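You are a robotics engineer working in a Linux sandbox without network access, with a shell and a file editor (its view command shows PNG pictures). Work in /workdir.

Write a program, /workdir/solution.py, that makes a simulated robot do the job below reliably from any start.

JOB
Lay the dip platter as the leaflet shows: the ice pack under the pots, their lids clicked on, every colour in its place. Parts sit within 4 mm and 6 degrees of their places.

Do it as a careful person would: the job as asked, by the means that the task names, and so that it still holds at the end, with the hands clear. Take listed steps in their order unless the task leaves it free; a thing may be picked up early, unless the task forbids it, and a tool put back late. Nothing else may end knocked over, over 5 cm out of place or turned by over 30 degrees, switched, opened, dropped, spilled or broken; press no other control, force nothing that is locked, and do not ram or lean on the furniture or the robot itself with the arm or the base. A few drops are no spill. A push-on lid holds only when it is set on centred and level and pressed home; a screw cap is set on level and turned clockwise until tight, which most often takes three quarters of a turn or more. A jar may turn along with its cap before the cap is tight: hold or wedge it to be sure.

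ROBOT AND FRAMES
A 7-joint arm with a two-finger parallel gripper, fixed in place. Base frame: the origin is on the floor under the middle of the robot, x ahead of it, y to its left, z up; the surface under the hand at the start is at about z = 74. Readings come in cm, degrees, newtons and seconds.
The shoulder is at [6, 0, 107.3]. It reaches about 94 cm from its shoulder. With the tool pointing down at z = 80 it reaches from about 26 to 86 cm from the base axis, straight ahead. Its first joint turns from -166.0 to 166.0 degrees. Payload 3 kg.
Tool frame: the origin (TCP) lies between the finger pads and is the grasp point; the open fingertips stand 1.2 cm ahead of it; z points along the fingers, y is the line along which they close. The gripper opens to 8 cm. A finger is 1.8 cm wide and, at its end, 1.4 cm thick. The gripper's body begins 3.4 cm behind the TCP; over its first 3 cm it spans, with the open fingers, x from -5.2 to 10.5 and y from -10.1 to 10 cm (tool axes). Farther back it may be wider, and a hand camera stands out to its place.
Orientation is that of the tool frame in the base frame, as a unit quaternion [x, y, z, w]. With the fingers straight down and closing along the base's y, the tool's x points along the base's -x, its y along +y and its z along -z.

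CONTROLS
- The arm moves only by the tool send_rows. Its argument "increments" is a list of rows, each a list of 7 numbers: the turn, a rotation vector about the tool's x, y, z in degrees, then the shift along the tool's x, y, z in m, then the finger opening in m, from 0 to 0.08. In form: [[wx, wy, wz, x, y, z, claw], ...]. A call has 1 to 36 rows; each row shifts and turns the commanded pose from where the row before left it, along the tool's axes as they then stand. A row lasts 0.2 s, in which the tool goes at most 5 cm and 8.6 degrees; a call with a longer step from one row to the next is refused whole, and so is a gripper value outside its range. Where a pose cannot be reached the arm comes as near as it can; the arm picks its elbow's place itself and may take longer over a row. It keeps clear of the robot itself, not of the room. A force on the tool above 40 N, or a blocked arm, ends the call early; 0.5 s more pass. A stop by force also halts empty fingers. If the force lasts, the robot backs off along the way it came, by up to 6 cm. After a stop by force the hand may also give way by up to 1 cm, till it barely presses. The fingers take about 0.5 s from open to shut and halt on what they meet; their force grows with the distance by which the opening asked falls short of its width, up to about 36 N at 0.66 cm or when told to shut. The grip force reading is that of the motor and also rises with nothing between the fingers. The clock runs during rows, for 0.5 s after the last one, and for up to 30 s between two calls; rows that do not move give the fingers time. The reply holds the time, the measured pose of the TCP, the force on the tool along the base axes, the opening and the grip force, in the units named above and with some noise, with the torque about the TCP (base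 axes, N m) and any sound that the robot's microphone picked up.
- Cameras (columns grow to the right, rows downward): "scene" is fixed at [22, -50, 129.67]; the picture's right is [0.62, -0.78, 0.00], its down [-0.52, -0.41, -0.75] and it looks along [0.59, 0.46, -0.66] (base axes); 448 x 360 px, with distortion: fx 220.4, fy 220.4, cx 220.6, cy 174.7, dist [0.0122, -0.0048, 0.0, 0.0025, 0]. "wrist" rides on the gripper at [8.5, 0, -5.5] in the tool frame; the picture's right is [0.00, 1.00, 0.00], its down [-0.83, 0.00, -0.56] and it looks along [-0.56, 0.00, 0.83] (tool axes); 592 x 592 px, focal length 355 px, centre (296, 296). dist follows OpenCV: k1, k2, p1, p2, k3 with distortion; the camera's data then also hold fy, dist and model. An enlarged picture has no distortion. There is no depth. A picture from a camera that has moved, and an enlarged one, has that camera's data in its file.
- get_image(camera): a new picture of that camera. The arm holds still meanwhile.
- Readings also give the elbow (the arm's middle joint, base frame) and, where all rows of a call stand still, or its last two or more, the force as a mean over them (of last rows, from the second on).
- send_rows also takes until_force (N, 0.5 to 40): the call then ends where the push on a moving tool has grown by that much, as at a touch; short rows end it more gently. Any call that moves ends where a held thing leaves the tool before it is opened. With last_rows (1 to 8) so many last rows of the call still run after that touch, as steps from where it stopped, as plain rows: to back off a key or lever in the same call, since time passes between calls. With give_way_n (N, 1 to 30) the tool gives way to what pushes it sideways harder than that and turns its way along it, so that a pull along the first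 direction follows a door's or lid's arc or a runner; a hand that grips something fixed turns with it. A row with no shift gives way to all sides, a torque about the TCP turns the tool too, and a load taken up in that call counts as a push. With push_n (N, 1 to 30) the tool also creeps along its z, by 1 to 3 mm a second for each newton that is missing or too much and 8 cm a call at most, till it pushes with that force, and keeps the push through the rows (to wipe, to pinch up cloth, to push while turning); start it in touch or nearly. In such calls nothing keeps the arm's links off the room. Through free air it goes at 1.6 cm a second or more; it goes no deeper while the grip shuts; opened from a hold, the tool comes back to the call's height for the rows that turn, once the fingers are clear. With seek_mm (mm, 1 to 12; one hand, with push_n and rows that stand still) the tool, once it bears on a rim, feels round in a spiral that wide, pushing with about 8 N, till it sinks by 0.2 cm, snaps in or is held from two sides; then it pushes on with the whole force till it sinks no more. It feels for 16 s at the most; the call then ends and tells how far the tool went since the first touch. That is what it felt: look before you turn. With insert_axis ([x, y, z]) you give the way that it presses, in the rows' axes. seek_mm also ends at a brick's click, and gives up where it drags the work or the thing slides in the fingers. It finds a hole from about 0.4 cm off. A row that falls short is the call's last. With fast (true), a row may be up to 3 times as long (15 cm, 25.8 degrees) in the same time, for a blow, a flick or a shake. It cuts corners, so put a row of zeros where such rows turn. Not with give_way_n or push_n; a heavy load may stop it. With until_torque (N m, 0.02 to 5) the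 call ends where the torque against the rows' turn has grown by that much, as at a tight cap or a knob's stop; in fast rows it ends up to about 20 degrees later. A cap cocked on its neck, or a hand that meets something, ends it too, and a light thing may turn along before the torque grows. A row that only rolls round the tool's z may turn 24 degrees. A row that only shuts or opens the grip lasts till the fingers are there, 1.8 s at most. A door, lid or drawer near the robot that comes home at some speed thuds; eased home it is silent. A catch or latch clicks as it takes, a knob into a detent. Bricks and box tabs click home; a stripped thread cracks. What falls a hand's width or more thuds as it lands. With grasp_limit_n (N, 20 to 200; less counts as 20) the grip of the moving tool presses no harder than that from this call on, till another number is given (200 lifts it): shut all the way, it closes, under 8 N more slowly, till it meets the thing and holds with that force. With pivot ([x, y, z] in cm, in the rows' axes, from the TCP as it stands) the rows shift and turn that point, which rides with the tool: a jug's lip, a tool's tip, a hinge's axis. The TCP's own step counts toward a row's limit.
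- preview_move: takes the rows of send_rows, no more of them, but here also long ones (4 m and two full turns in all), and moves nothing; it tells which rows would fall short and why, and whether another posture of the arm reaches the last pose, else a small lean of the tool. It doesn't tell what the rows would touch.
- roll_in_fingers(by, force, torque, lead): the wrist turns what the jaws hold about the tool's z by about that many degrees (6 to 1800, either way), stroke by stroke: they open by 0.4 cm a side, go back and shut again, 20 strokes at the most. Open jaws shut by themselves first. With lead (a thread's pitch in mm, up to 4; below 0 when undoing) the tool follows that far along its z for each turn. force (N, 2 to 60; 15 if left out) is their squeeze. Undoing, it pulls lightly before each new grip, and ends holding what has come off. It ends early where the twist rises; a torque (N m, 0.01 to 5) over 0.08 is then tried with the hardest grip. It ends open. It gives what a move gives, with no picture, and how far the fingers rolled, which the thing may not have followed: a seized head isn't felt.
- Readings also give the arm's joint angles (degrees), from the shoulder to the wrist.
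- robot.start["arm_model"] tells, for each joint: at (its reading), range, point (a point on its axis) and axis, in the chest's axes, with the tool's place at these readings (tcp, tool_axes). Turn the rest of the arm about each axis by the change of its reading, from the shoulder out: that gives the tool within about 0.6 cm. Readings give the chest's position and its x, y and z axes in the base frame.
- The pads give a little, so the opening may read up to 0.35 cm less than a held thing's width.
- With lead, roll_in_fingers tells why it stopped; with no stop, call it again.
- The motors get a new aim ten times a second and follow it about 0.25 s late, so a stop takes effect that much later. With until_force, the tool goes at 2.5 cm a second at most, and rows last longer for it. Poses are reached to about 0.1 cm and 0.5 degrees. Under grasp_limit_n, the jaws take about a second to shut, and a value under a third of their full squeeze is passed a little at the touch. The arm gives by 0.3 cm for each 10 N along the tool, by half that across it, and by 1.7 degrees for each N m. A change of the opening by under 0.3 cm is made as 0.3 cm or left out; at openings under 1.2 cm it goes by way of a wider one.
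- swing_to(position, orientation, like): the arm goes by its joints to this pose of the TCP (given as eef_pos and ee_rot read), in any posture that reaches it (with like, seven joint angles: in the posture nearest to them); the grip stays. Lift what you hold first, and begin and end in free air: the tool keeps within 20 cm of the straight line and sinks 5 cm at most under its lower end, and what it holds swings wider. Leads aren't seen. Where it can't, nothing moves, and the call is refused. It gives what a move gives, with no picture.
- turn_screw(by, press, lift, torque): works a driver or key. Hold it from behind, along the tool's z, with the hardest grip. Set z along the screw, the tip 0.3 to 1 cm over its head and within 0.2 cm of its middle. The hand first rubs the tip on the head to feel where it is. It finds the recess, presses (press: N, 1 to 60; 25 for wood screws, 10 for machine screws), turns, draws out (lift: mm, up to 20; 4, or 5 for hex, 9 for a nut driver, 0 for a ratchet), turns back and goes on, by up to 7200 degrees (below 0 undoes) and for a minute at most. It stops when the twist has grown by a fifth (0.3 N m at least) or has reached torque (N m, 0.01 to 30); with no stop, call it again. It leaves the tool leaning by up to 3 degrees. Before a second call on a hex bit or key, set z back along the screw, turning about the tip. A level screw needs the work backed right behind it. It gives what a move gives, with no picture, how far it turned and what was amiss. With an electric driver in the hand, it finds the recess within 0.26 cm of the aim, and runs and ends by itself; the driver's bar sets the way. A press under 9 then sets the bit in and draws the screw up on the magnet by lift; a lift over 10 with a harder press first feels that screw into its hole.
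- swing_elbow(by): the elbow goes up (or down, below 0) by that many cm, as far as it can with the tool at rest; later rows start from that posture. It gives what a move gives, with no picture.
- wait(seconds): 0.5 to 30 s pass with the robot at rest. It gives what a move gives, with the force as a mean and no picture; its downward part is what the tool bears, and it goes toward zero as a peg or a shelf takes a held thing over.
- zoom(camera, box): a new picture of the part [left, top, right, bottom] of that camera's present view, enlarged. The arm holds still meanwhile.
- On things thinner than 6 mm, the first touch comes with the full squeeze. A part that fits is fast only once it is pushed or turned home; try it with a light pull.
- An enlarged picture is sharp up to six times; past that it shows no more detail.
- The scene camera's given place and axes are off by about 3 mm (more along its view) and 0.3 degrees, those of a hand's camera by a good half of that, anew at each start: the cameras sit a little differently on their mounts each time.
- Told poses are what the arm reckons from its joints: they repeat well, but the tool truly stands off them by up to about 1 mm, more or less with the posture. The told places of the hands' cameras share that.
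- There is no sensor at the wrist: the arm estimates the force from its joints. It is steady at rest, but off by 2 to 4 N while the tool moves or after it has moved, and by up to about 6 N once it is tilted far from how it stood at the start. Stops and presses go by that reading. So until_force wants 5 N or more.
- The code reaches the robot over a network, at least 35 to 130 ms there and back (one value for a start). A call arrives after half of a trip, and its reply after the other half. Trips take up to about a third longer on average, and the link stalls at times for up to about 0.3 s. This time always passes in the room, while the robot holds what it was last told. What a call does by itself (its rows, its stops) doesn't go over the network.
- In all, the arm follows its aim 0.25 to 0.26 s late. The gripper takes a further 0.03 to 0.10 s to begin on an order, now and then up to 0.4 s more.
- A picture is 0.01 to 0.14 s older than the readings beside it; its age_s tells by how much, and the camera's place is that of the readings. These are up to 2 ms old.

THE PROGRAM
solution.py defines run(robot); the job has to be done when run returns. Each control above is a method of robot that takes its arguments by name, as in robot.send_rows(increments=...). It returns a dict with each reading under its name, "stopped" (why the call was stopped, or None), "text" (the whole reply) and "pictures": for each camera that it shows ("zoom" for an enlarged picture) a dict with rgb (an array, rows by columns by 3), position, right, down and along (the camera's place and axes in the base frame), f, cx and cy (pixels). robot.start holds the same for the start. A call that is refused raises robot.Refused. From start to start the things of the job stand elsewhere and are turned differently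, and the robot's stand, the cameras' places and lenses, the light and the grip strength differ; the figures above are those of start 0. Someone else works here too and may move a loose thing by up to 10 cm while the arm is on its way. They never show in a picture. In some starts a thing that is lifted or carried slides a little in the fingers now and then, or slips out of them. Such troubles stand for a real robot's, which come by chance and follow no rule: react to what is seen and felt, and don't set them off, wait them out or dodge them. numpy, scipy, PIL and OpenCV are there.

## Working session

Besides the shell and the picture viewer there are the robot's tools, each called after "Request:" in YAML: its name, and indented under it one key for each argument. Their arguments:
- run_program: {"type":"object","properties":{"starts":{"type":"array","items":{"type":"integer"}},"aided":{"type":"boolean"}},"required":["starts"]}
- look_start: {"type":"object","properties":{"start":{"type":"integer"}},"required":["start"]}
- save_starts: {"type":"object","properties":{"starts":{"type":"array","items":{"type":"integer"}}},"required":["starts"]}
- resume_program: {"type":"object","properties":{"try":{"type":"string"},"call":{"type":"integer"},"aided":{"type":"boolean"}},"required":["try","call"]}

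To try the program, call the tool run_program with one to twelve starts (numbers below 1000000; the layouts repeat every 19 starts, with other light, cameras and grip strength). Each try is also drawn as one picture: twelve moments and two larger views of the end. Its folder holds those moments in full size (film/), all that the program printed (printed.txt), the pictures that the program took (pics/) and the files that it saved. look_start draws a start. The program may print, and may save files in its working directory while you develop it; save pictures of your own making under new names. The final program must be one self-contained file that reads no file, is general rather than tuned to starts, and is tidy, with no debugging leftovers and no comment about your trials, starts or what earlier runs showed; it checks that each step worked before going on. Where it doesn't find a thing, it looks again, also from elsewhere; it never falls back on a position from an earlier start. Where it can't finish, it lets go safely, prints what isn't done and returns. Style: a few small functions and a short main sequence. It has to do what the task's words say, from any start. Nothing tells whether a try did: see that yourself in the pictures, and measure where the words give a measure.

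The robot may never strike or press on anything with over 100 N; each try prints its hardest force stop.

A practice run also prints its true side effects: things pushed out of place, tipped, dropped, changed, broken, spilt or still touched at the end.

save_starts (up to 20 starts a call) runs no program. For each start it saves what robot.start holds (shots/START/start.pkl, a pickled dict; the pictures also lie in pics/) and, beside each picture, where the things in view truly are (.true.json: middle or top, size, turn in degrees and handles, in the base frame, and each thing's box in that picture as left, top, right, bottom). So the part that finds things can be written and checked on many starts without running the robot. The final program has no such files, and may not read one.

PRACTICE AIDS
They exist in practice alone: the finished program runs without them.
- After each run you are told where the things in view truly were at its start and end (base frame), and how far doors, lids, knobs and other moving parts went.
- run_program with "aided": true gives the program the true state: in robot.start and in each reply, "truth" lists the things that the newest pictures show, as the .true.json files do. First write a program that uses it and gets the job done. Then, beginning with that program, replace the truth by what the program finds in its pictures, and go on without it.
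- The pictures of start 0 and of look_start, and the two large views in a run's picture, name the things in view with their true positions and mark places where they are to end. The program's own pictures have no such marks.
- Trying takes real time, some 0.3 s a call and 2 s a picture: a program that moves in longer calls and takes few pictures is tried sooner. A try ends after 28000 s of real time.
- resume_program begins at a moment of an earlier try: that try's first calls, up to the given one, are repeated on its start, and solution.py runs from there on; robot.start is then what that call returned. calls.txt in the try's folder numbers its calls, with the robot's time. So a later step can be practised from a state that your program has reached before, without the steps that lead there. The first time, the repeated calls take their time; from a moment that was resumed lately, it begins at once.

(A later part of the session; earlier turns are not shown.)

View /workdir/view/wrists.png

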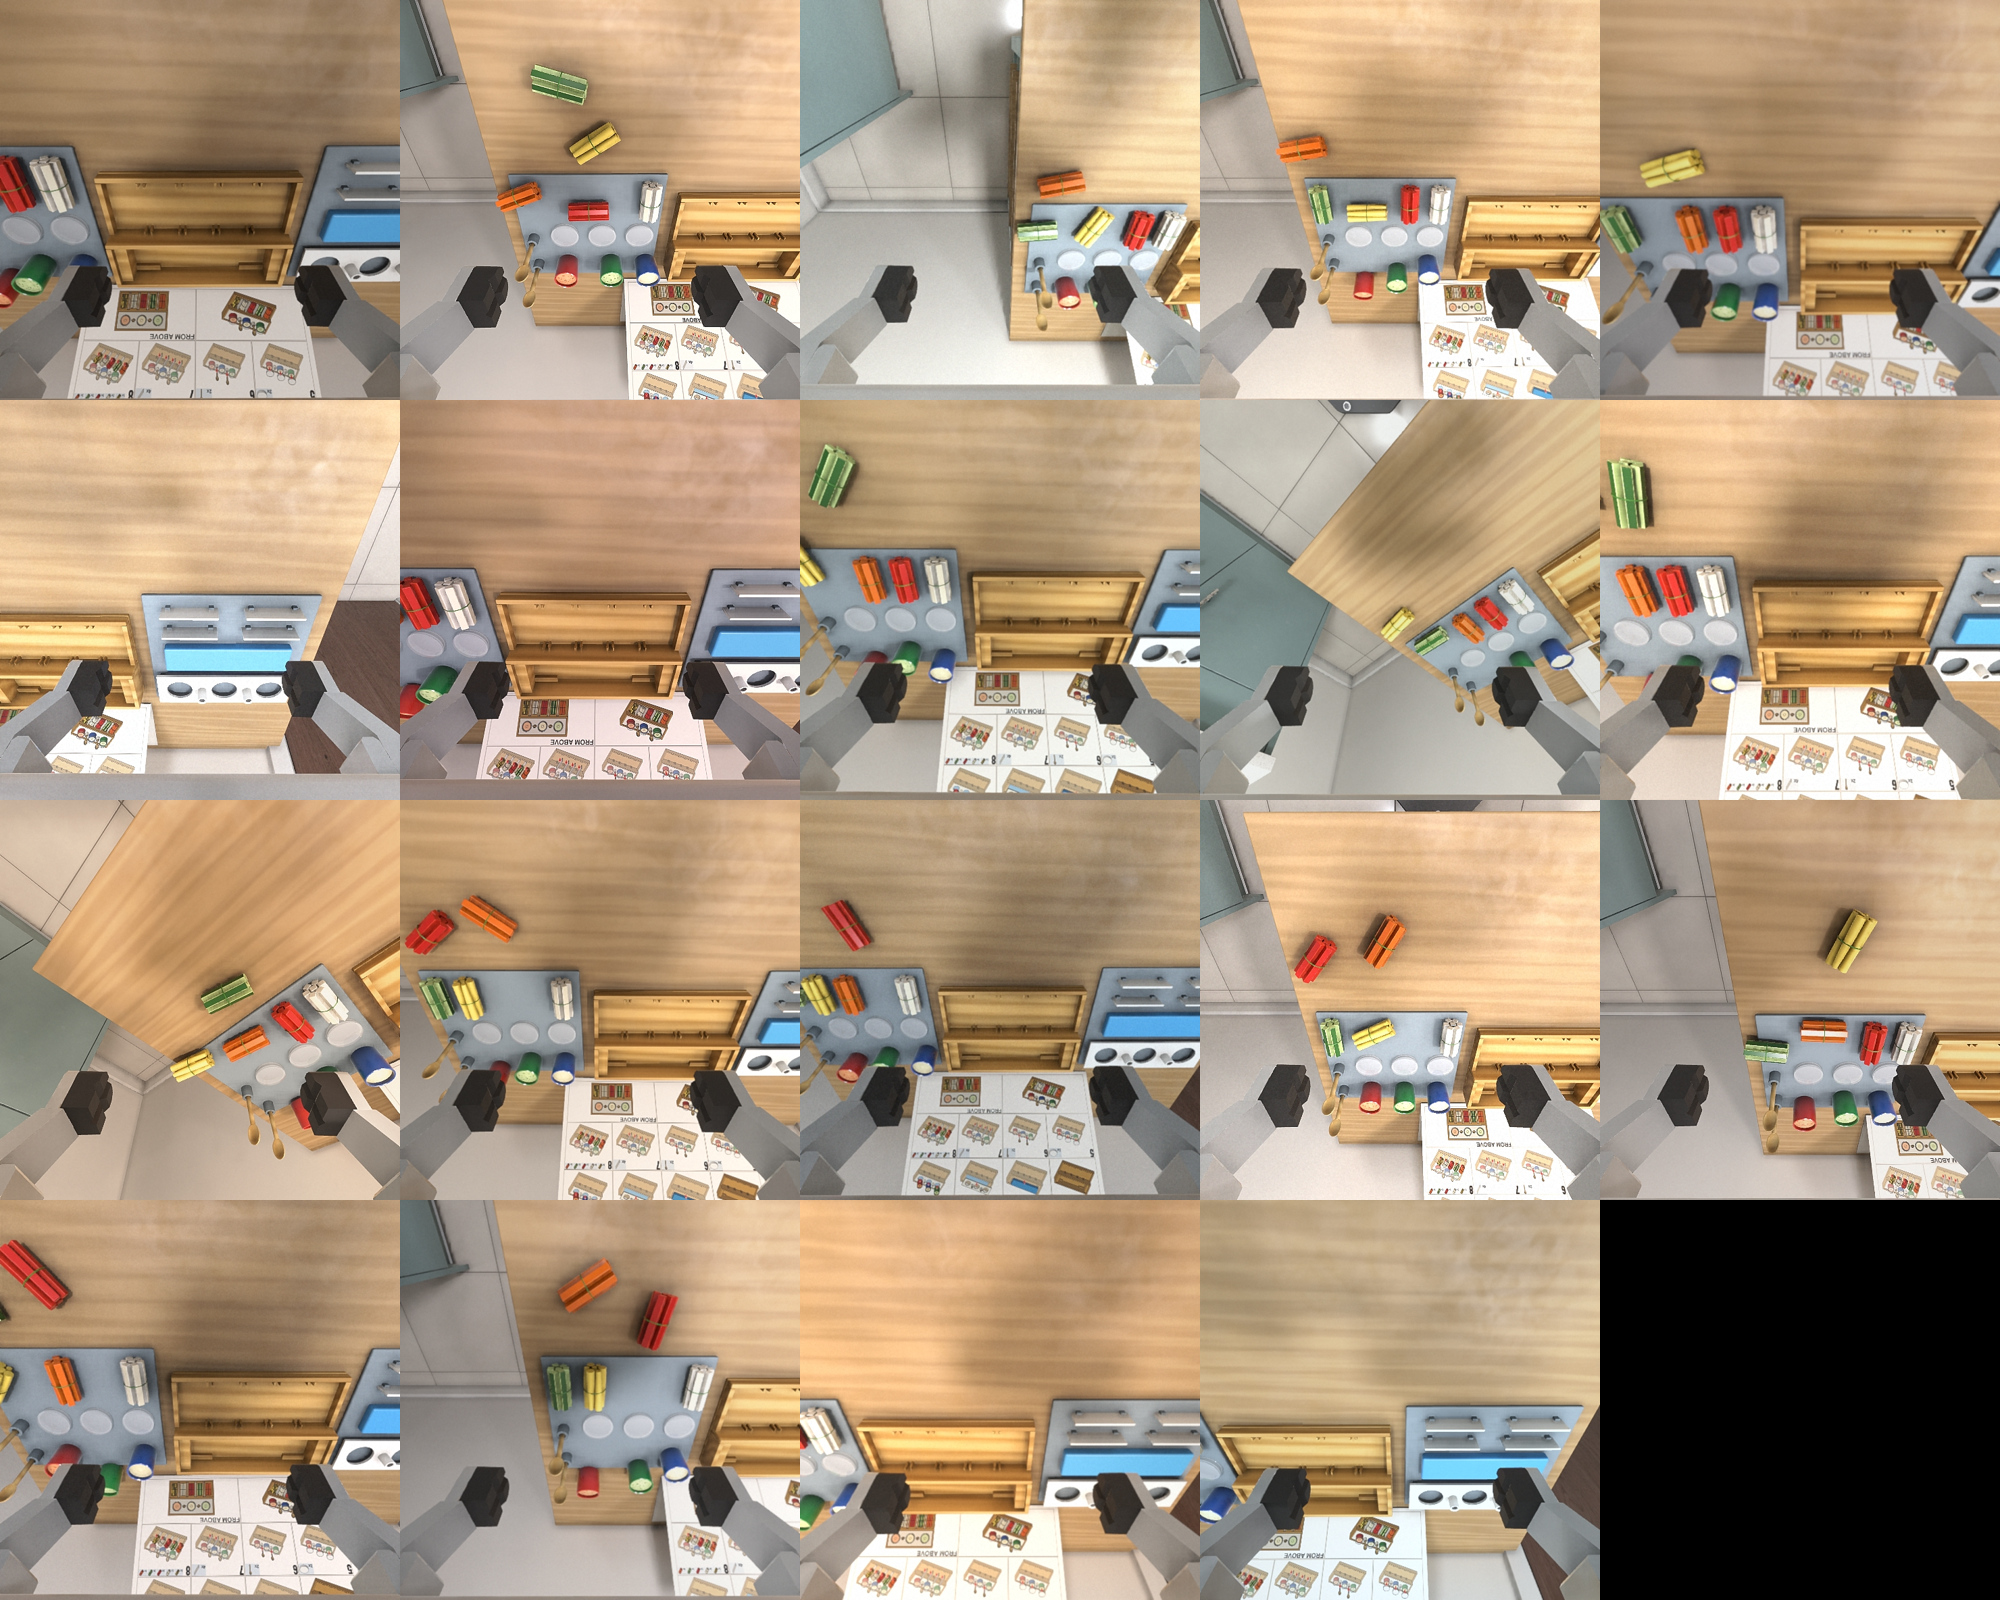

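View /workdir/view/scenes.png

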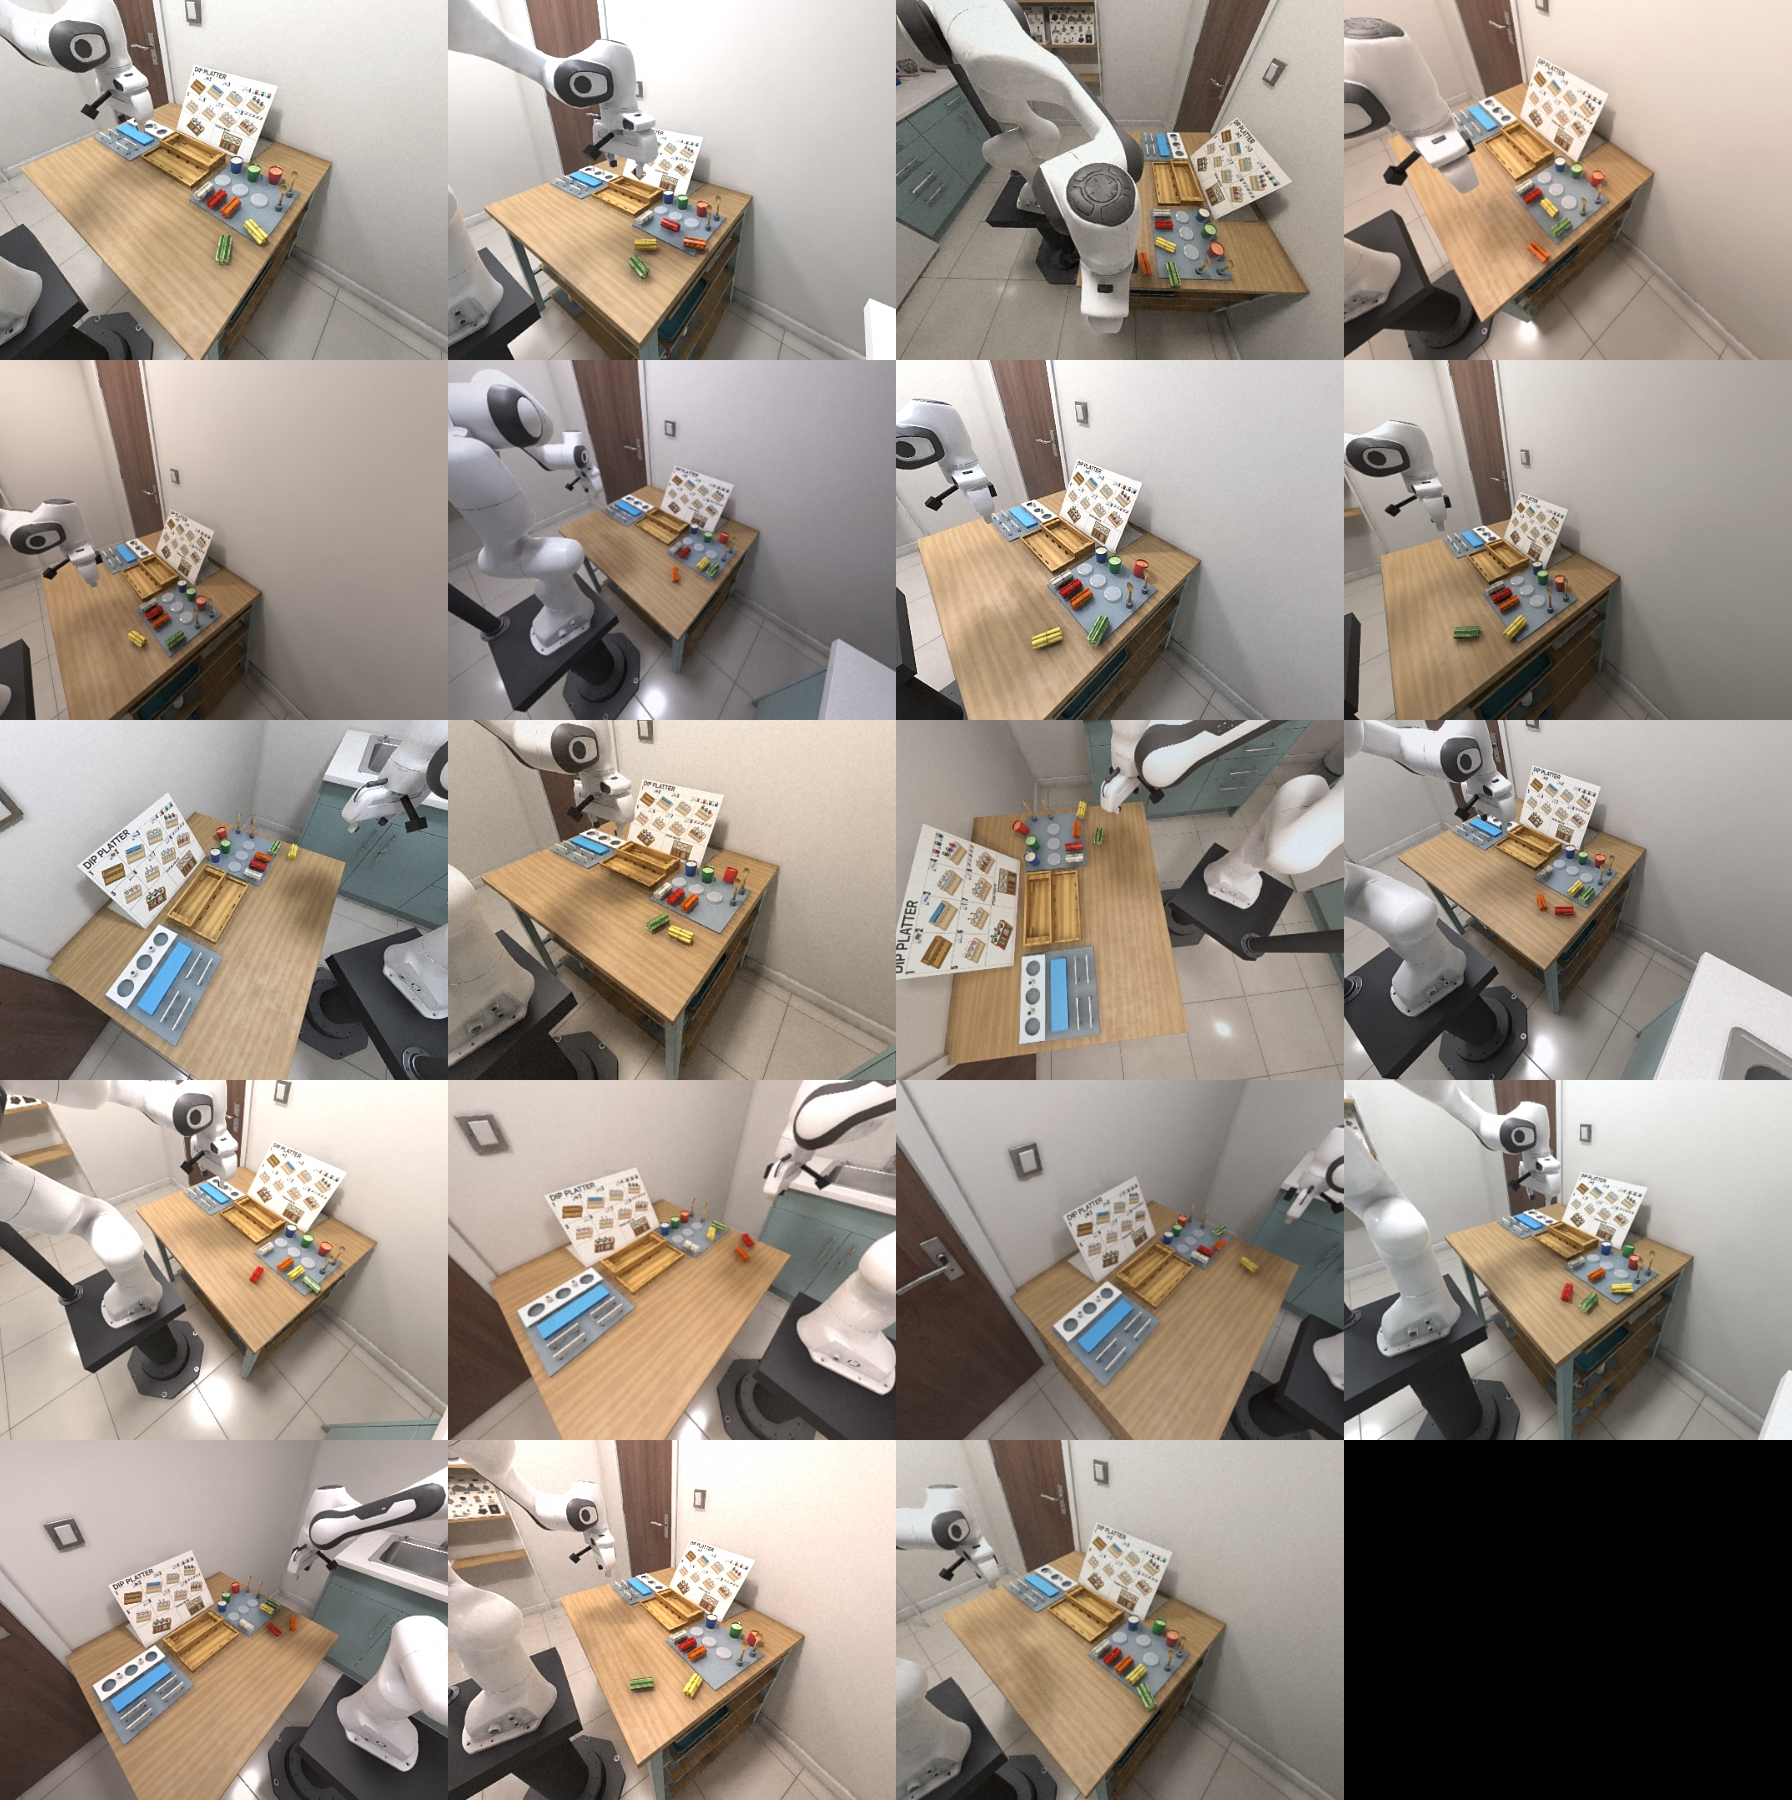

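```bash
cd /workdir && cat > lib0.py <<'EOF'
import numpy as np, json, pickle
from scipy.spatial.transform import Rotation as Rot
from PIL import Image
DOWN = np.diag([-1.0, 1.0, -1.0])
def ori(yaw=0.0, pitch=0.0, roll=0.0):
    """Tool pointing down, turned by yaw; pitch > 0 leans the fingertips away from the camera side."""
    return Rot.from_euler('ZYX', [yaw, -pitch, roll], degrees=True).as_matrix() @ DOWN
class Arm:
    def __init__(s, robot):
        s.r = robot; s.take(robot.start); s.claw = 0.08
    def take(s, rep):
        s.rep = rep; s.p = np.array(rep['eef_pos'], float); s.R = Rot.from_quat(rep['ee_rot']).as_matrix(); return rep
    def rows(s, p, R, step=4.0, turn=7.0):
        p = np.array(p, float)
        w = Rot.from_matrix(s.R.T @ R).as_rotvec()
        n = int(max(1, np.ceil(np.linalg.norm(p - s.p) / step), np.ceil(np.degrees(np.linalg.norm(w)) / turn)))
        out = []
        for i in range(n):
            Ri = s.R @ Rot.from_rotvec(w * i / n).as_matrix()
            out.append([*np.degrees(w / n), *(Ri.T @ (p - s.p) / n / 100), s.claw])
        return [[float(v) for v in r] for r in out]
    def go(s, p, R=None, step=4.0, **kw):
        R = s.R if R is None else R
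        rows = s.rows(p, R, step)
        for i in range(0, len(rows), 36):
            s.take(s.r.send_rows(increments=rows[i:i+36], **kw))
        print('go', np.round(p, 2), '->', s.p, 'rot err %.2f' % np.degrees(Rot.from_matrix(s.R.T @ R).magnitude()), s.rep['stopped'], s.rep['wrist_force'], s.rep['clock'])
        return s.rep
EOF
cat lib0.py > solution.py; cat >> solution.py <<'EOF'
def keep(name, rep):
    pickle.dump(rep, open(name + '.pkl', 'wb'))
def run(robot):
    a = Arm(robot)
    print([m for m in dir(robot) if not m.startswith('_')])
    a.go([60, 5.5, 102], ori(0, 35))
    print(a.rep['text']); print(a.rep.keys(), a.rep['pictures'].keys())
    r = robot.get_image(camera='wrist'); keep('leaf', r); print(r['text'])
    for i, b in enumerate([[100,150,300,350],[296,150,496,350],[100,320,300,520],[296,320,496,520]]):
        r = robot.zoom(camera='wrist', box=b); keep('leafz%d' % i, r)
    print(r['text'], {k: v for k, v in r['pictures']['zoom'].items() if k != 'rgb'}, r['pictures']['zoom']['rgb'].shape)
    a.go([68, 5.5, 92], ori(0, -25))
    r = robot.get_image(camera='wrist'); keep('plat', r)
    a.go([68, 36, 92], ori(0, -25))
    r = robot.get_image(camera='wrist'); keep('left', r)
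    a.go([68, 0, 98], ori(0, -25))
    a.go([68, -24, 96], ori(0, -25))
    r = robot.get_image(camera='wrist'); keep('right', r)
    print(r['truth'])
EOF
```

```text
(no output)
```

Request:
run_program:
  starts: [0]
  aided: true

```text
start 0: the program ran to its end; ended at 12 s after 13 calls; force stops 0; side effects: none; picture: runs/003_start0/film.png
truly, at the start (base frame, cm): bamboo platter middle [67.8, 5.5, 76.4], turned -90.0 degrees; ice pack middle [66.7, 36.0, 75.7], turned -90.0 degrees; pot holder middle [75.5, 36.0, 77.2], turned -90.0 degrees; blue dip pot middle [75.9, -15.0, 77.4], turned -90.0 degrees; green dip pot middle [75.9, -22.5, 77.4], turned -90.0 degrees; red dip pot middle [79.5, -29.1, 77.4], turned 175.0 degrees; dip spoon middle [76.1, -36.5, 80.4], turned -90.0 degrees; dip spoon middle [68.6, -36.5, 80.4], turned -90.0 degrees; white divider middle [60.5, 42.5, 76.2], turned -90.0 degrees; white divider middle [60.5, 29.5, 76.2], turned -90.0 degrees; white divider middle [56.5, 42.5, 76.2], turned -90.0 degrees; white divider middle [56.5, 29.5, 76.2], turned -90.0 degrees; carrot bundle middle [58.7, -25.0, 76.5], turned -90.0 degrees; cucumber bundle middle [46.6, -31.8, 75.7], turned 118.0 degrees; red pepper bundle middle [58.7, -19.5, 76.5], turned -90.0 degrees; white radish bundle middle [58.7, -14.0, 76.5], turned -90.0 degrees
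truly, at the end (base frame, cm): bamboo platter middle [67.8, 5.5, 76.4], turned -90.0 degrees; ice pack middle [66.7, 36.0, 75.7], turned -90.0 degrees; pot holder middle [75.5, 36.0, 77.2], turned -90.0 degrees; blue dip pot middle [75.9, -15.0, 77.4], turned -90.0 degrees; green dip pot middle [75.9, -22.5, 77.4], turned -90.0 degrees; red dip pot middle [79.5, -29.1, 77.4], turned 175.0 degrees; dip spoon middle [76.1, -36.5, 80.4], turned -90.0 degrees; dip spoon middle [68.6, -36.5, 80.4], turned -90.0 degrees; white divider middle [60.5, 42.5, 76.2], turned -90.0 degrees; white divider middle [60.5, 29.5, 76.2], turned -90.0 degrees; white divider middle [56.5, 42.5, 76.2], turned -90.0 degrees; white divider middle [56.5, 29.5, 76.2], turned -90.0 degrees; carrot bundle middle [58.7, -25.0, 76.5], turned -90.0 degrees; cucumber bundle middle [46.6, -31.8, 75.7], turned 118.0 degrees; red pepper bundle middle [58.7, -19.5, 76.5], turned -90.0 degrees; white radish bundle middle [58.7, -14.0, 76.5], turned -90.0 degrees
} (592, 592, 3)
go [68.   5.5 92. ] -> [67.95  5.44 92.01] rot err 0.46 None [0.9, 0.3, 1.4] 4.5
go [68 36 92] -> [68.03 36.05 92.01] rot err 0.31 None [0.4, -0.9, 0.7] 7.1
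go [68  0 98] -> [68.16  0.12 98.09] rot err 0.54 None [0.1, 0.0, 0.3] 9.8
go [ 68 -24  96] -> [ 67.94 -24.09  96.09] rot err 0.35 None [1.6, -0.9, 0.3] 11.8
[{'name': 'bamboo platter', 'centre': [67.8, 5.5, 76.4], 'size': [28.0, 20.0, 4.8], 'yaw': -90.0, 'tilt': 0, 'foot_top_z': [74.0, 78.8]}, {'name': 'ice pack', 'centre': [66.7, 36.0, 75.7], 'size': [22.0, 5.6, 1.8], 'yaw': -90.0, 'tilt': 0, 'foot_top_z': [74.8, 76.6]}, {'name': 'pot holder', 'centre': [75.5, 36.0, 77.2], 'size': [26.1, 8.1, 2.8], 'yaw': -90.0, 'tilt': 0, 'foot_top_z': [75.8, 78.6]}, {'name': 'blue dip pot', 'centre': [75.9, -15.0, 77.4], 'size': [4.8, 4.8, 5.2], 'yaw': -90.0, 'tilt': 0, 'foot_top_z': [74.8, 80.0]}, {'name': 'green dip pot', 'centre': [75.9, -22.5, 77.4], 'size': [4.8, 4.8, 5.2], 'yaw': -90.0, 'tilt': 0, 'foot_top_z': [74.8, 80.0]}, {'name': 'red dip pot', 'centre': [79.5, -29.1, 77.4], 'size': [4.8, 4.8, 5.2], 'yaw': 175.0, 'tilt': 0, 'foot_top_z': [74.8, 80.0]}, {'name': 'dip spoon', 'centre': [76.1, -36.5, 80.4], 'size': [2.4, 0.9, 11.2], 'yaw': -90.0, 'tilt': 0, 'foot_top_z': [74.8, 86.0]}, {'name': 'dip spoon', 'centre': [68.6, -36.5, 80.4], 'size': [2.4, 0.9, 11.2], 'yaw': -90.0, 'tilt': 0, 'foot_top_z': [74.8, 86.0]}, {'name': 'white divider', 'centre': [60.5, 42.5, 76.2], 'size': [8.9, 0.4, 2.8], 'yaw': -90.0, 'tilt': 0, 'foot_top_z': [74.8, 77.6]}, {'name': 'white divider', 'centre': [60.5, 29.5, 76.2], 'size': [8.9, 0.4, 2.8], 'yaw': -90.0, 'tilt': 0, 'foot_top_z': [74.8, 77.6]}, {'name': 'white divider', 'centre': [56.5, 42.5, 76.2], 'size': [8.9, 0.4, 2.8], 'yaw': -90.0, 'tilt': 0, 'foot_top_z': [74.8, 77.6]}, {'name': 'white divider', 'centre': [56.5, 29.5, 76.2], 'size': [8.9, 0.4, 2.8], 'yaw': -90.0, 'tilt': 0, 'foot_top_z': [74.8, 77.6]}, {'name': 'carrot bundle', 'centre':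 [58.7, -25.0, 76.5], 'size': [3.4, 7.3, 3.5], 'yaw': -90.0, 'tilt': 0, 'foot_top_z': [74.8, 78.3]}, {'name': 'cucumber bundle', 'centre': [46.6, -31.8, 75.7], 'size': [3.4, 7.3, 3.5], 'yaw': 118.0, 'tilt': 0, 'foot_top_z': [74.0, 77.5]}, {'name': 'red pepper bundle', 'centre': [58.7, -19.5, 76.5], 'size': [3.4, 7.3, 3.5], 'yaw': -90.0, 'tilt': 0, 'foot_top_z': [74.8, 78.3]}, {'name': 'white radish bundle', 'centre': [58.7, -14.0, 76.5], 'size': [3.4, 7.3, 3.5], 'yaw': -90.0, 'tilt': 0, 'foot_top_z': [74.8, 78.3]}]
```

```bash
cd /workdir && ls -R runs/003_start0 | head -70; head -c 3500 runs/003_start0/printed.txt; cat runs/003_start0/calls.txt
```

```text
runs/003_start0:
calls.txt
film
film.png
leaf.pkl
leafz0.pkl
leafz1.pkl
leafz2.pkl
leafz3.pkl
left.pkl
pics
plat.pkl
printed.txt
right.pkl
solution.py

runs/003_start0/film:
00_0s.png
01_0s.png
02_0s.png
03_7s.png
04_7s.png
05_7s.png
06_7s.png
07_7s.png
08_7s.png
09_12s.png
10_12s.png
11_12s.png

runs/003_start0/pics:
000_scene.json
000_scene.png
000_wrist.json
000_wrist.png
002_wrist.json
002_wrist.png
003_zoom.json
003_zoom.png
004_zoom.json
004_zoom.png
005_zoom.json
005_zoom.png
006_zoom.json
006_zoom.png
008_wrist.json
008_wrist.png
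011_wrist.json
011_wrist.png
014_wrist.json
014_wrist.png
['Refused', 'start']
go [ 60.    5.5 102. ] -> [ 60.06   5.52 102.04] rot err 0.32 None [-0.9, 0.9, -2.5] 1.6
clock: 1.6
eef_pos: [60.06, 5.52, 102.04]
ee_rot: [0.002, 0.954, -0.001, 0.299]
wrist_force: [-0.9, 0.9, -2.5]
moment: [-0.12, -0.23, 0.06]
width: 8.01
finger_force: 0.1
joint angles: [-2.5, -5.1, 5.3, 146.7, -22.9, 3.8, 25.6]
elbow: [11.41, 0.49, 139.49]
joints allow a turn about the tool's z of: [160.0, -270.0]
chest position: [0.01, -0.01, 107.3]
chest axes: [[1.0, 0.0, -0.0001], [0.0, 1.0, 0.0], [0.0001, 0.0, 1.0]]
dict_keys(['stopped', 'text', 'clock', 'eef_pos', 'ee_rot', 'wrist_force', 'moment', 'width', 'finger_force', 'joint angles', 'elbow', "joints allow a turn about the tool's z of", 'chest position', 'chest axes', 'truth', 'pictures']) dict_keys([])
taken
2.96 times; it has an f, cx and cy of its own {'position': array([ 49.89,   5.58, 101.65]), 'right': array([ 0.0036,  1.    , -0.001 ]), 'down': array([ 3.574e-01, -3.000e-04,  9.340e-01]), 'along': array([ 0.934 , -0.0038, -0.3574]), 'f': 1050.9, 'cx': 0.0, 'cy': -71.0, 'age_s': 0.037} (592, 592, 3)
go [68.   5.5 92. ] -> [67.95  5.44 92.01] rot err 0.46 None [0.9, 0.3, 1.4] 4.5
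go [68 36 92] -> [68.03 36.05 92.01] rot err 0.31 None [0.4, -0.9, 0.7] 7.1
go [68  0 98] -> [68.16  0.12 98.09] rot err 0.54 None [0.1, 0.0, 0.3] 9.8
go [ 68 -24  96] -> [ 67.94 -24.09  96.09] rot err 0.35 None [1.6, -0.9, 0.3] 11.8
[{'name': 'bamboo platter', 'centre': [67.8, 5.5, 76.4], 'size': [28.0, 20.0, 4.8], 'yaw': -90.0, 'tilt': 0, 'foot_top_z': [74.0, 78.8]}, {'name': 'ice pack', 'centre': [66.7, 36.0, 75.7], 'size': [22.0, 5.6, 1.8], 'yaw': -90.0, 'tilt': 0, 'foot_top_z': [74.8, 76.6]}, {'name': 'pot holder', 'centre': [75.5, 36.0, 77.2], 'size': [26.1, 8.1, 2.8], 'yaw': -90.0, 'tilt': 0, 'foot_top_z': [75.8, 78.6]}, {'name': 'blue dip pot', 'centre': [75.9, -15.0, 77.4], 'size': [4.8, 4.8, 5.2], 'yaw': -90.0, 'tilt': 0, 'foot_top_z': [74.8, 80.0]}, {'name': 'green dip pot', 'centre': [75.9, -22.5, 77.4], 'size': [4.8, 4.8, 5.2], 'yaw': -90.0, 'tilt': 0, 'foot_top_z': [74.8, 80.0]}, {'name': 'red dip pot', 'centre': [79.5, -29.1, 77.4], 'size': [4.8, 4.8, 5.2], 'yaw': 175.0, 'tilt': 0, 'foot_top_z': [74.8, 80.0]}, {'name': 'dip spoon', 'centre': [76.1, -36.5, 80.4], 'size': [2.4, 0.9, 11.2], 'yaw': -90.0, 'tilt': 0, 'foot_top_z': [74.8, 86.0]}, {'name': 'dip spoon', 'centre': [68.6, -36.5, 80.4], 'size': [2.4, 0.9, 11.2], 'yaw': -90.0, 'tilt': 0, 'foot_top_z': [74.8, 86.0]}, {'name': 'white divider', 'centre': [60.5, 42.5, 76.2], 'size': [8.9, 0.4, 2.8], 'yaw': -90.0, 'tilt': 0, 'foot_top_z': [74.8, 77.6]}, {'name': 'white divider', 'centre': [60.5, 29.5, 76.2], 'size': [8.9, 0.4, 2.8], 'yaw': -90.0, 'tilt': 0, 'foot_top_z': [74.8, 77.6]}, {'name': 'white divider', 'centre': [56.5, 42.5, 76.2], 'size': [8.9, 0.4, 2.8], 'yaw': -90.0, 'tilt': 0, 'foot_top_z': [74.8, 77.6]}, {'name': 'white divider', 'centre': [56.5, 29.5, 76.2], 'size': [8.9, 0.4, 2.8], 'yaw': -90.0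, 'tilt': 0, 'foot_top_z': [74.8, 77.6]}, {'name': 'carrot bundle', 'centre': [58.7, -25.0, 76.5], 'size': [3.4, 7.3, 3.5], 'yaw': -90.0, 'tilt': 0, 'foot_top_z': [74.8, 78.3]}, {'name': 'cucumber bundle', 'centre': [46.6, -31.8, 75.7], 'size': [3.4, 7.3, 3.5], 'yaw': 118.0, 'tilt': 0, 'foot_top_z': [74.0, 77.5]}, {'name': 'red pepper bundle', 'centre': [58.7, -19.5, 76.5], 'size': [3.4, 7.3, 3.5], 'yaw': -90.0, 'tilt': 0, 'foot_top_z': [74.8, 78.3]}, {'name': 'white radish bundle', 'centre': [58.7, -14.0, 76.5], 'size'1 1.6 s send_rows
2 1.7 s get_image
3 1.8 s zoom
4 1.9 s zoom
5 2.0 s zoom
6 2.1 s zoom
7 4.5 s send_rows
8 4.7 s get_image
9 7.1 s send_rows
10 7.2 s get_image
11 9.8 s send_rows
12 11.8 s send_rows
13 11.9 s get_image
```

View /workdir/runs/003_start0/film.png

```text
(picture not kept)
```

```bash
cd /workdir && python3 -c "
from PIL import Image
p='runs/003_start0/pics/'
W=Image.new('RGB',(1184,1184))
for i in range(4):
    W.paste(Image.open(p+f'00{3+i}_zoom.png'),((i%2)*592,(i//2)*592))
W.rotate(180).save('view/a.png')
W=Image.new('RGB',(1184,1184))
for i,n in enumerate(['002','008','011','014']):
    W.paste(Image.open(p+f'{n}_wrist.png').rotate(180),((i%2)*592,(i//2)*592))
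W.save('view/b.png')
"
```

```text
(no output)
```

View /workdir/view/b.png

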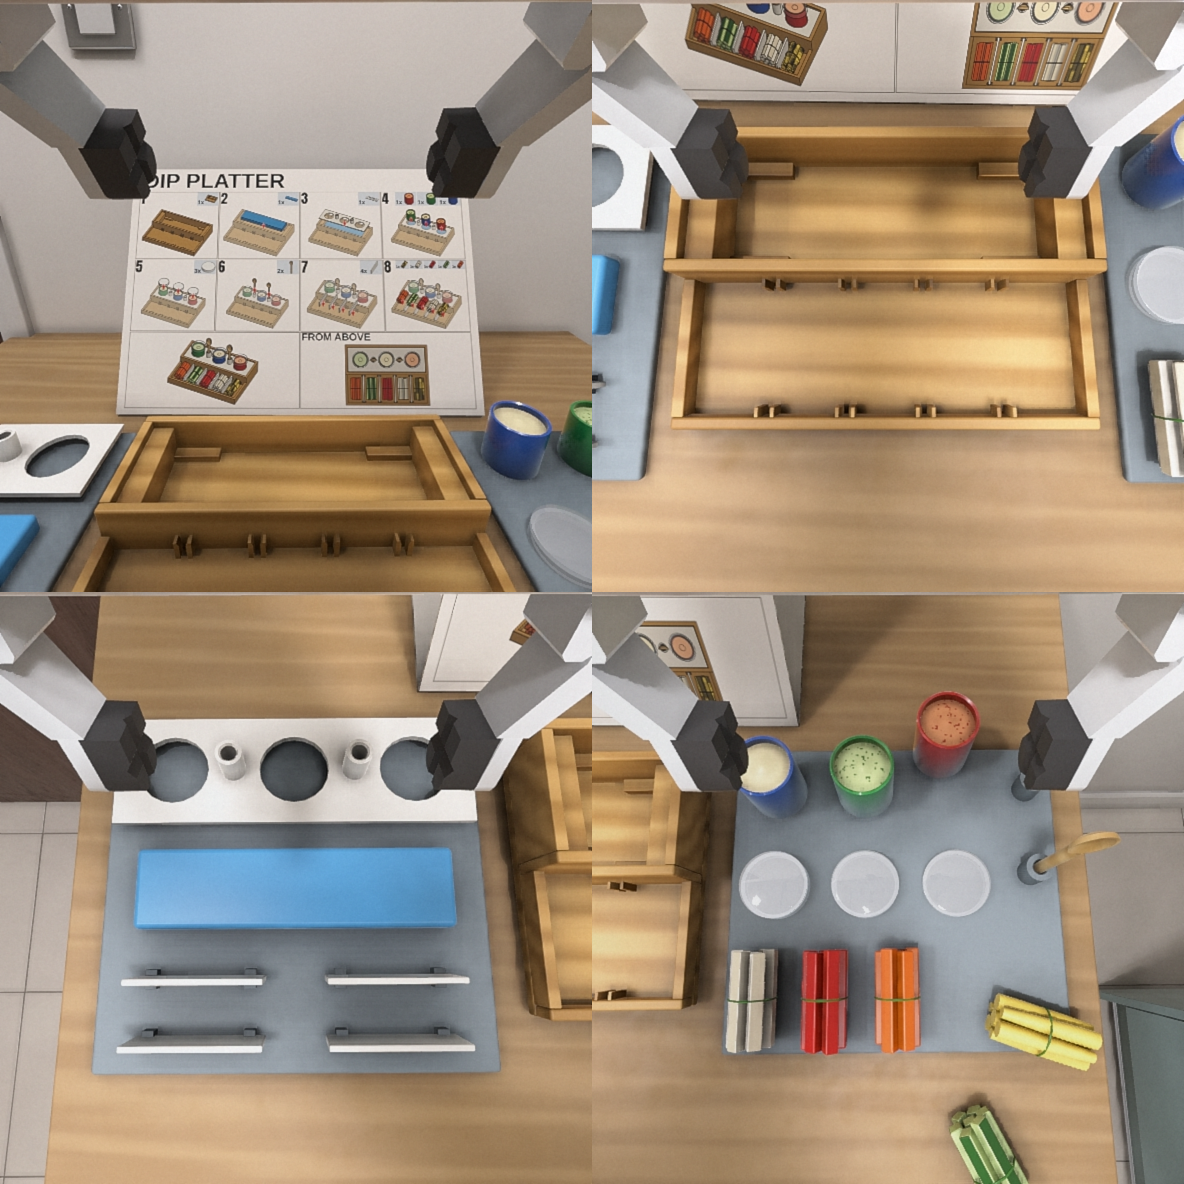

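View /workdir/view/a.png

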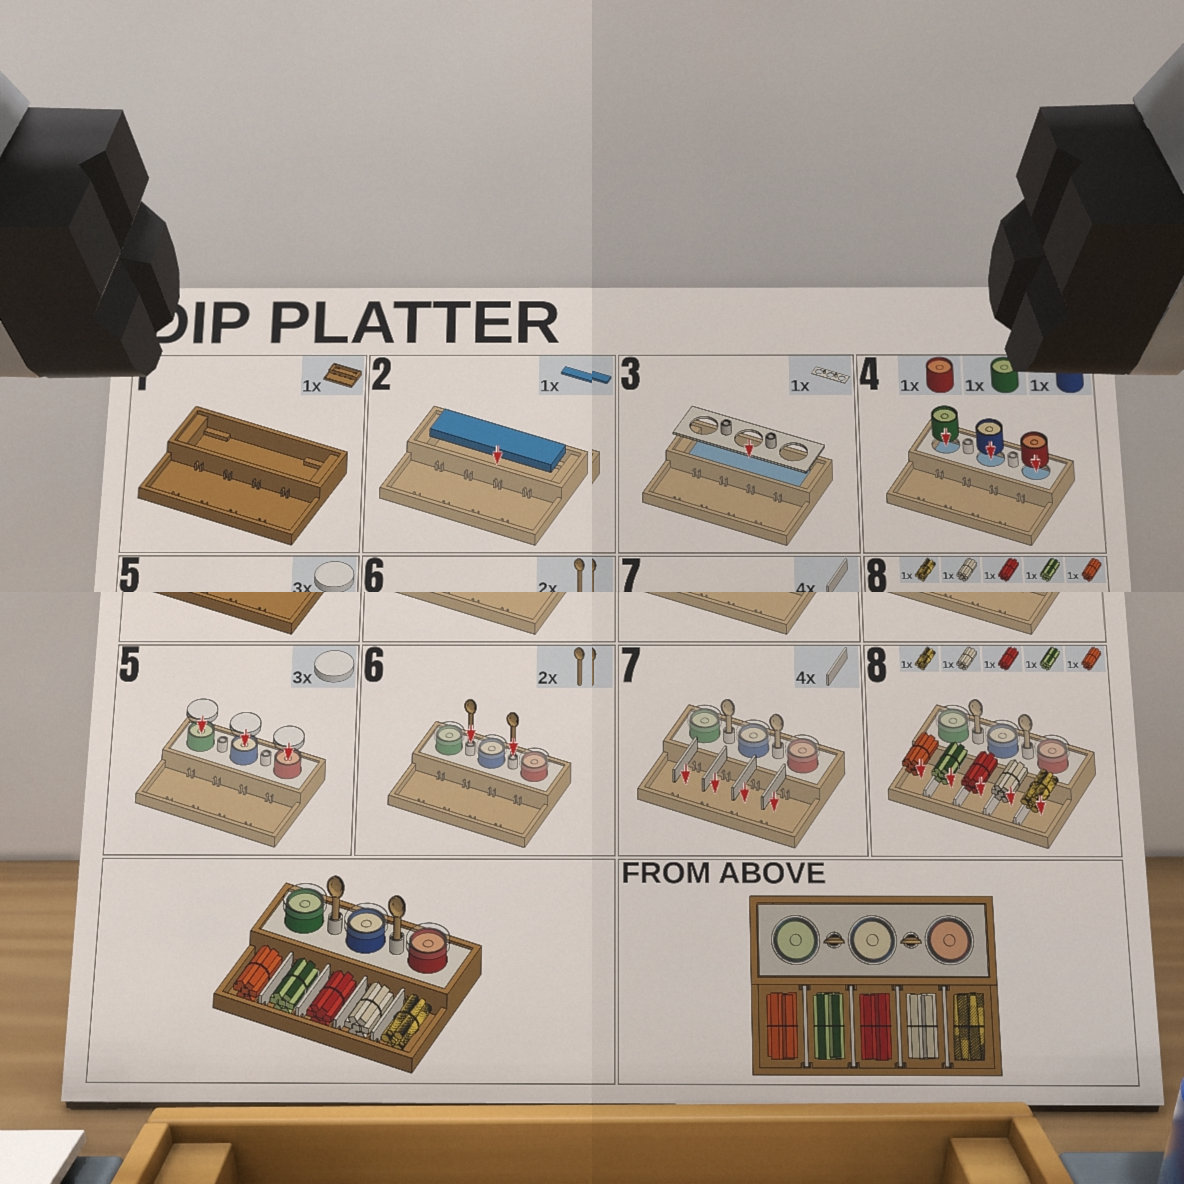

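```bash
cd /workdir && cat >> lib0.py <<'EOF'
CAM = np.array([8.5, 0, -5.5]); ALONG = np.array([-0.5626, 0, 0.8267])
def proj(c, P):
    d = np.atleast_2d(P) - c['position']
    z = d @ c['along']
    return np.stack([c['cx'] + c['f'] * (d @ c['right']) / z, c['cy'] + c.get('fy', c['f']) * (d @ c['down']) / z], -1)
def keep(name, pic):
    pickle.dump(pic, open(name + '.pkl', 'wb')); Image.fromarray(pic['rgb']).save(name + '.png')
def zoom_at(robot, cam, c, P, half, name):
    u, v = proj(c, P)[0]; h, w = c['rgb'].shape[:2]
    u = min(max(u, half), w - half); v = min(max(v, half), h - half)
    r = robot.zoom(camera=cam, box=[int(u - half), int(v - half), int(u + half), int(v + half)])
    keep(name, r['pictures']['zoom'])
def shot(robot, name):
    c = robot.get_image(camera='wrist')['pictures']['wrist']; keep(name, c); return c
EOF
cat lib0.py > solution.py; cat >> solution.py <<'EOF'
def run(robot):
    a = Arm(robot)
    sc = robot.start['pictures']['scene']
    # hand seen from the scene camera
    P = sc['position'] + 32 * np.array([0.70, 0.55, -0.45])
    a.go(P, ori(38)); zoom_at(robot, 'scene', sc, a.p + [0,0,6], 90, 'h0'); zoom_at(robot, 'scene', sc, a.p + [0,0,2], 45, 'h1')
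    print(a.p, a.R)
    a.claw = 0.0; a.take(robot.send_rows(increments=[[0,0,0,0,0,0,0]])); print(a.rep['text'])
    zoom_at(robot, 'scene', sc, a.p + [0,0,2], 45, 'h2'); shot(robot, 'closed')
    a.go(P, ori(-52)); zoom_at(robot, 'scene', sc, a.p + [0,0,6], 90, 'h3'); zoom_at(robot, 'scene', sc, a.p + [0,0,2], 45, 'h4')
    a.claw = 0.08
    a.go([55, -5, 100], ori(0))
    for k in range(3):
        a.take(robot.send_rows(increments=[[0,0,0,0,0,0,0.08]])); print(a.p, a.rep['ee_rot'])
    for k in range(3):
        a.go([55, -5, 100], ori(0))
    a.go([70, 5.5, 88], ori(0, -20)); c = shot(robot, 'p0')
    for i, Q in enumerate([[67, 13, 76], [58.5, 13, 76], [74, 16, 77], [74, -5, 77], [58.5, -6, 76], [67, -6, 77]]):
        zoom_at(robot, 'wrist', c, Q, 70, 'p0z%d' % i)
    a.go([66, 8, 88], ori(-70, 0)); c = shot(robot, 'p1')
    for i, Q in enumerate([[67, 3, 76], [58.5, 3, 76], [73, -5, 77]]):
        zoom_at(robot, 'wrist', c, Q, 80, 'p1z%d' % i)
    a.go([66, 8, 95], ori(0, 0))
    a.go([70, 36, 86], ori(0, 10)); c = shot(robot, 'l0')
    zoom_at(robot, 'wrist', c, [75.5, 33, 77], 110, 'l0z0')
    a.go([58, 30, 84], ori(0, 10)); c = shot(robot, 'l1')
    a.go([58, 34, 86], ori(-80, 10)); c = shot(robot, 'l2')
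    a.go([60, 20, 98], ori(0, 0))
    a.go([66, -22, 90], ori(0, 15)); c = shot(robot, 'r0')
    zoom_at(robot, 'wrist', c, [67.6, -22.5, 75.5], 70, 'r0z0')
    zoom_at(robot, 'wrist', c, [75.9, -22.5, 77.5], 70, 'r0z1')
    a.go([60, -25, 92], ori(0, 15))
    a.go([60, -33, 84], ori(0, 25)); c = shot(robot, 'r1')
    zoom_at(robot, 'wrist', c, [68.6, -36.5, 80], 130, 'r1z0')
    zoom_at(robot, 'wrist', c, [67.6, -30, 75.5], 70, 'r1z1')
    zoom_at(robot, 'wrist', c, [58.7, -25, 76.5], 100, 'r1z2')
    zoom_at(robot, 'scene', sc, [72, -36.5, 80], 22, 'r1z3')
    a.go([55, -25, 98], ori(0, 0))
    zoom_at(robot, 'scene', sc, [82, 5.5, 84], 60, 's0')
EOF
```

```text
(no output)
```

Request:
run_program:
  starts: [0]

```text
start 0: the program ran to its end; ended at 50 s after 51 calls; force stops 0; side effects: none; picture: runs/004_start0/film.png
truly, at the start (base frame, cm): bamboo platter middle [67.8, 5.5, 76.4], turned -90.0 degrees; ice pack middle [66.7, 36.0, 75.7], turned -90.0 degrees; pot holder middle [75.5, 36.0, 77.2], turned -90.0 degrees; blue dip pot middle [75.9, -15.0, 77.4], turned -90.0 degrees; green dip pot middle [75.9, -22.5, 77.4], turned -90.0 degrees; red dip pot middle [79.5, -29.1, 77.4], turned 175.0 degrees; dip spoon middle [76.1, -36.5, 80.4], turned -90.0 degrees; dip spoon middle [68.6, -36.5, 80.4], turned -90.0 degrees; white divider middle [60.5, 42.5, 76.2], turned -90.0 degrees; white divider middle [60.5, 29.5, 76.2], turned -90.0 degrees; white divider middle [56.5, 42.5, 76.2], turned -90.0 degrees; white divider middle [56.5, 29.5, 76.2], turned -90.0 degrees; carrot bundle middle [58.7, -25.0, 76.5], turned -90.0 degrees; cucumber bundle middle [46.6, -31.8, 75.7], turned 118.0 degrees; red pepper bundle middle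 [58.7, -19.5, 76.5], turned -90.0 degrees; white radish bundle middle [58.7, -14.0, 76.5], turned -90.0 degrees
truly, at the end (base frame, cm): bamboo platter middle [67.8, 5.5, 76.4], turned -90.0 degrees; ice pack middle [66.7, 36.0, 75.7], turned -90.0 degrees; pot holder middle [75.5, 36.0, 77.2], turned -90.0 degrees; blue dip pot middle [75.9, -15.0, 77.4], turned -90.0 degrees; green dip pot middle [75.9, -22.5, 77.4], turned -90.0 degrees; red dip pot middle [79.5, -29.1, 77.4], turned 175.0 degrees; dip spoon middle [76.1, -36.5, 80.4], turned -90.0 degrees; dip spoon middle [68.6, -36.5, 80.4], turned -90.0 degrees; white divider middle [60.5, 42.5, 76.2], turned -90.0 degrees; white divider middle [60.5, 29.5, 76.2], turned -90.0 degrees; white divider middle [56.5, 42.5, 76.2], turned -90.0 degrees; white divider middle [56.5, 29.5, 76.2], turned -90.0 degrees; carrot bundle middle [58.7, -25.0, 76.5], turned -90.0 degrees; cucumber bundle middle [46.6, -31.8, 75.7], turned 118.0 degrees; red pepper bundle middle [58.7, -19.5, 76.5], turned -90.0 degrees; white radish bundle middle [58.7, -14.0, 76.5], turned -90.0 degrees
go [ 44.4  -32.4  115.27] -> [ 44.37 -32.52 115.3 ] rot err 0.13 None [1.1, -0.7, -0.9] 2.8
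[ 44.37 -32.52 115.3 ] [[-7.87297534e-01 -6.16570366e-01  1.89132014e-03]
 [-6.16570366e-01  7.87299535e-01  6.52455414e-04]
 [-1.89132014e-03 -6.52455414e-04 -9.99997999e-01]]
clock: 4.4
eef_pos: [44.4, -32.37, 115.29]
ee_rot: [-0.326, 0.945, 0.0, 0.001]
wrist_force: [-0.4, -1.7, 0.1]
mean force: [-0.41, -1.69, 0.04]
moment: [0.31, -0.1, -0.12]
width: 0.0
finger_force: 28.1
joint angles: [-5.5, -12.6, -31.9, 118.3, -6.8, 72.5, -72.7]
elbow: [5.51, -4.32, 139.7]
joints allow a turn about the tool's z of: [190.0, -140.0]
chest position: [-0.0, -0.01, 107.3]
chest axes: [[1.0, 0.0, 0.0], [0.0, 1.0, 0.0], [0.0, 0.0, 1.0]]
go [ 44.4  -32.4  115.27] -> [ 44.42 -32.39 115.28] rot err 0.24 None [0.4, -0.4, -0.9] 8.1
go [ 55  -5 100] -> [ 54.93  -5.   100.02] rot err 0.54 None [0.7, -1.6, -0.1] 11.0
[54.91 -5.02 99.98] [-0.001, 1.0, -0.001, -0.002]
[54.92 -5.02 99.98] [-0.001, 1.0, -0.001, -0.002]
[54.91 -5.02 99.98] [-0.001, 1.0, -0.001, -0.002]
go [ 55  -5 100] -> [55.04 -5.05 99.97] rot err 0.34 None [-0.1, 0.2, -1.4] 14.2
go [ 55  -5 100] -> [ 54.95  -4.96 100.02] rot err 0.43 None [0.7, -1.5, -0.2] 15.0
go [ 55  -5 100] -> [ 54.96  -4.97 100.01] rot err 0.26 None [0.0, -1.6, -1.9] 15.8
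go [70.   5.5 88. ] -> [70.08  5.53 88.02] rot err 0.31 None [0.3, -2.0, 0.6] 17.6
go [66  8 88] -> [65.99  7.95 87.97] rot err 0.43 None [0.6, -1.0, -1.6] 22.7
go [66  8 95] -> [65.98  8.09 94.98] rot err 0.34 None [0.4, -1.6, -1.2] 26.9
go [70 36 86] -> [69.99 36.02 86.  ] rot err 0.32 None [0.0, -0.1, -0.6] 29.1
go [58 30 84] -> [58.1  29.96 83.99] rot err 0.26 None [1.1, -0.8, -1.9] 31.9
go [58 34 86] -> [57.99 34.02 86.02] rot err 0.15 None [0.6, -1.0, -0.9] 35.2
go [60 20 98] -> [60.11 19.88 97.94] rot err 0.65 None [-0.2, -0.2, -1.2] 38.6
go [ 66 -22  90] -> [ 65.86 -21.86  89.99] rot err 0.39 None [0.0, -0.7, -2.4] 42.1
go [ 60 -25  92] -> [ 59.99 -25.09  92.03] rot err 0.26 None [-0.2, -0.6, -1.3] 44.9
go [ 60 -33  84] -> [ 59.99 -33.    83.95] rot err 0.24 None [0.1, -0.3, -3.3] 46.3
go [ 55 -25  98] -> [ 54.92 -25.07  97.99] rot err 0.28 None [1.3, -0.9, -1.6] 49.5
```

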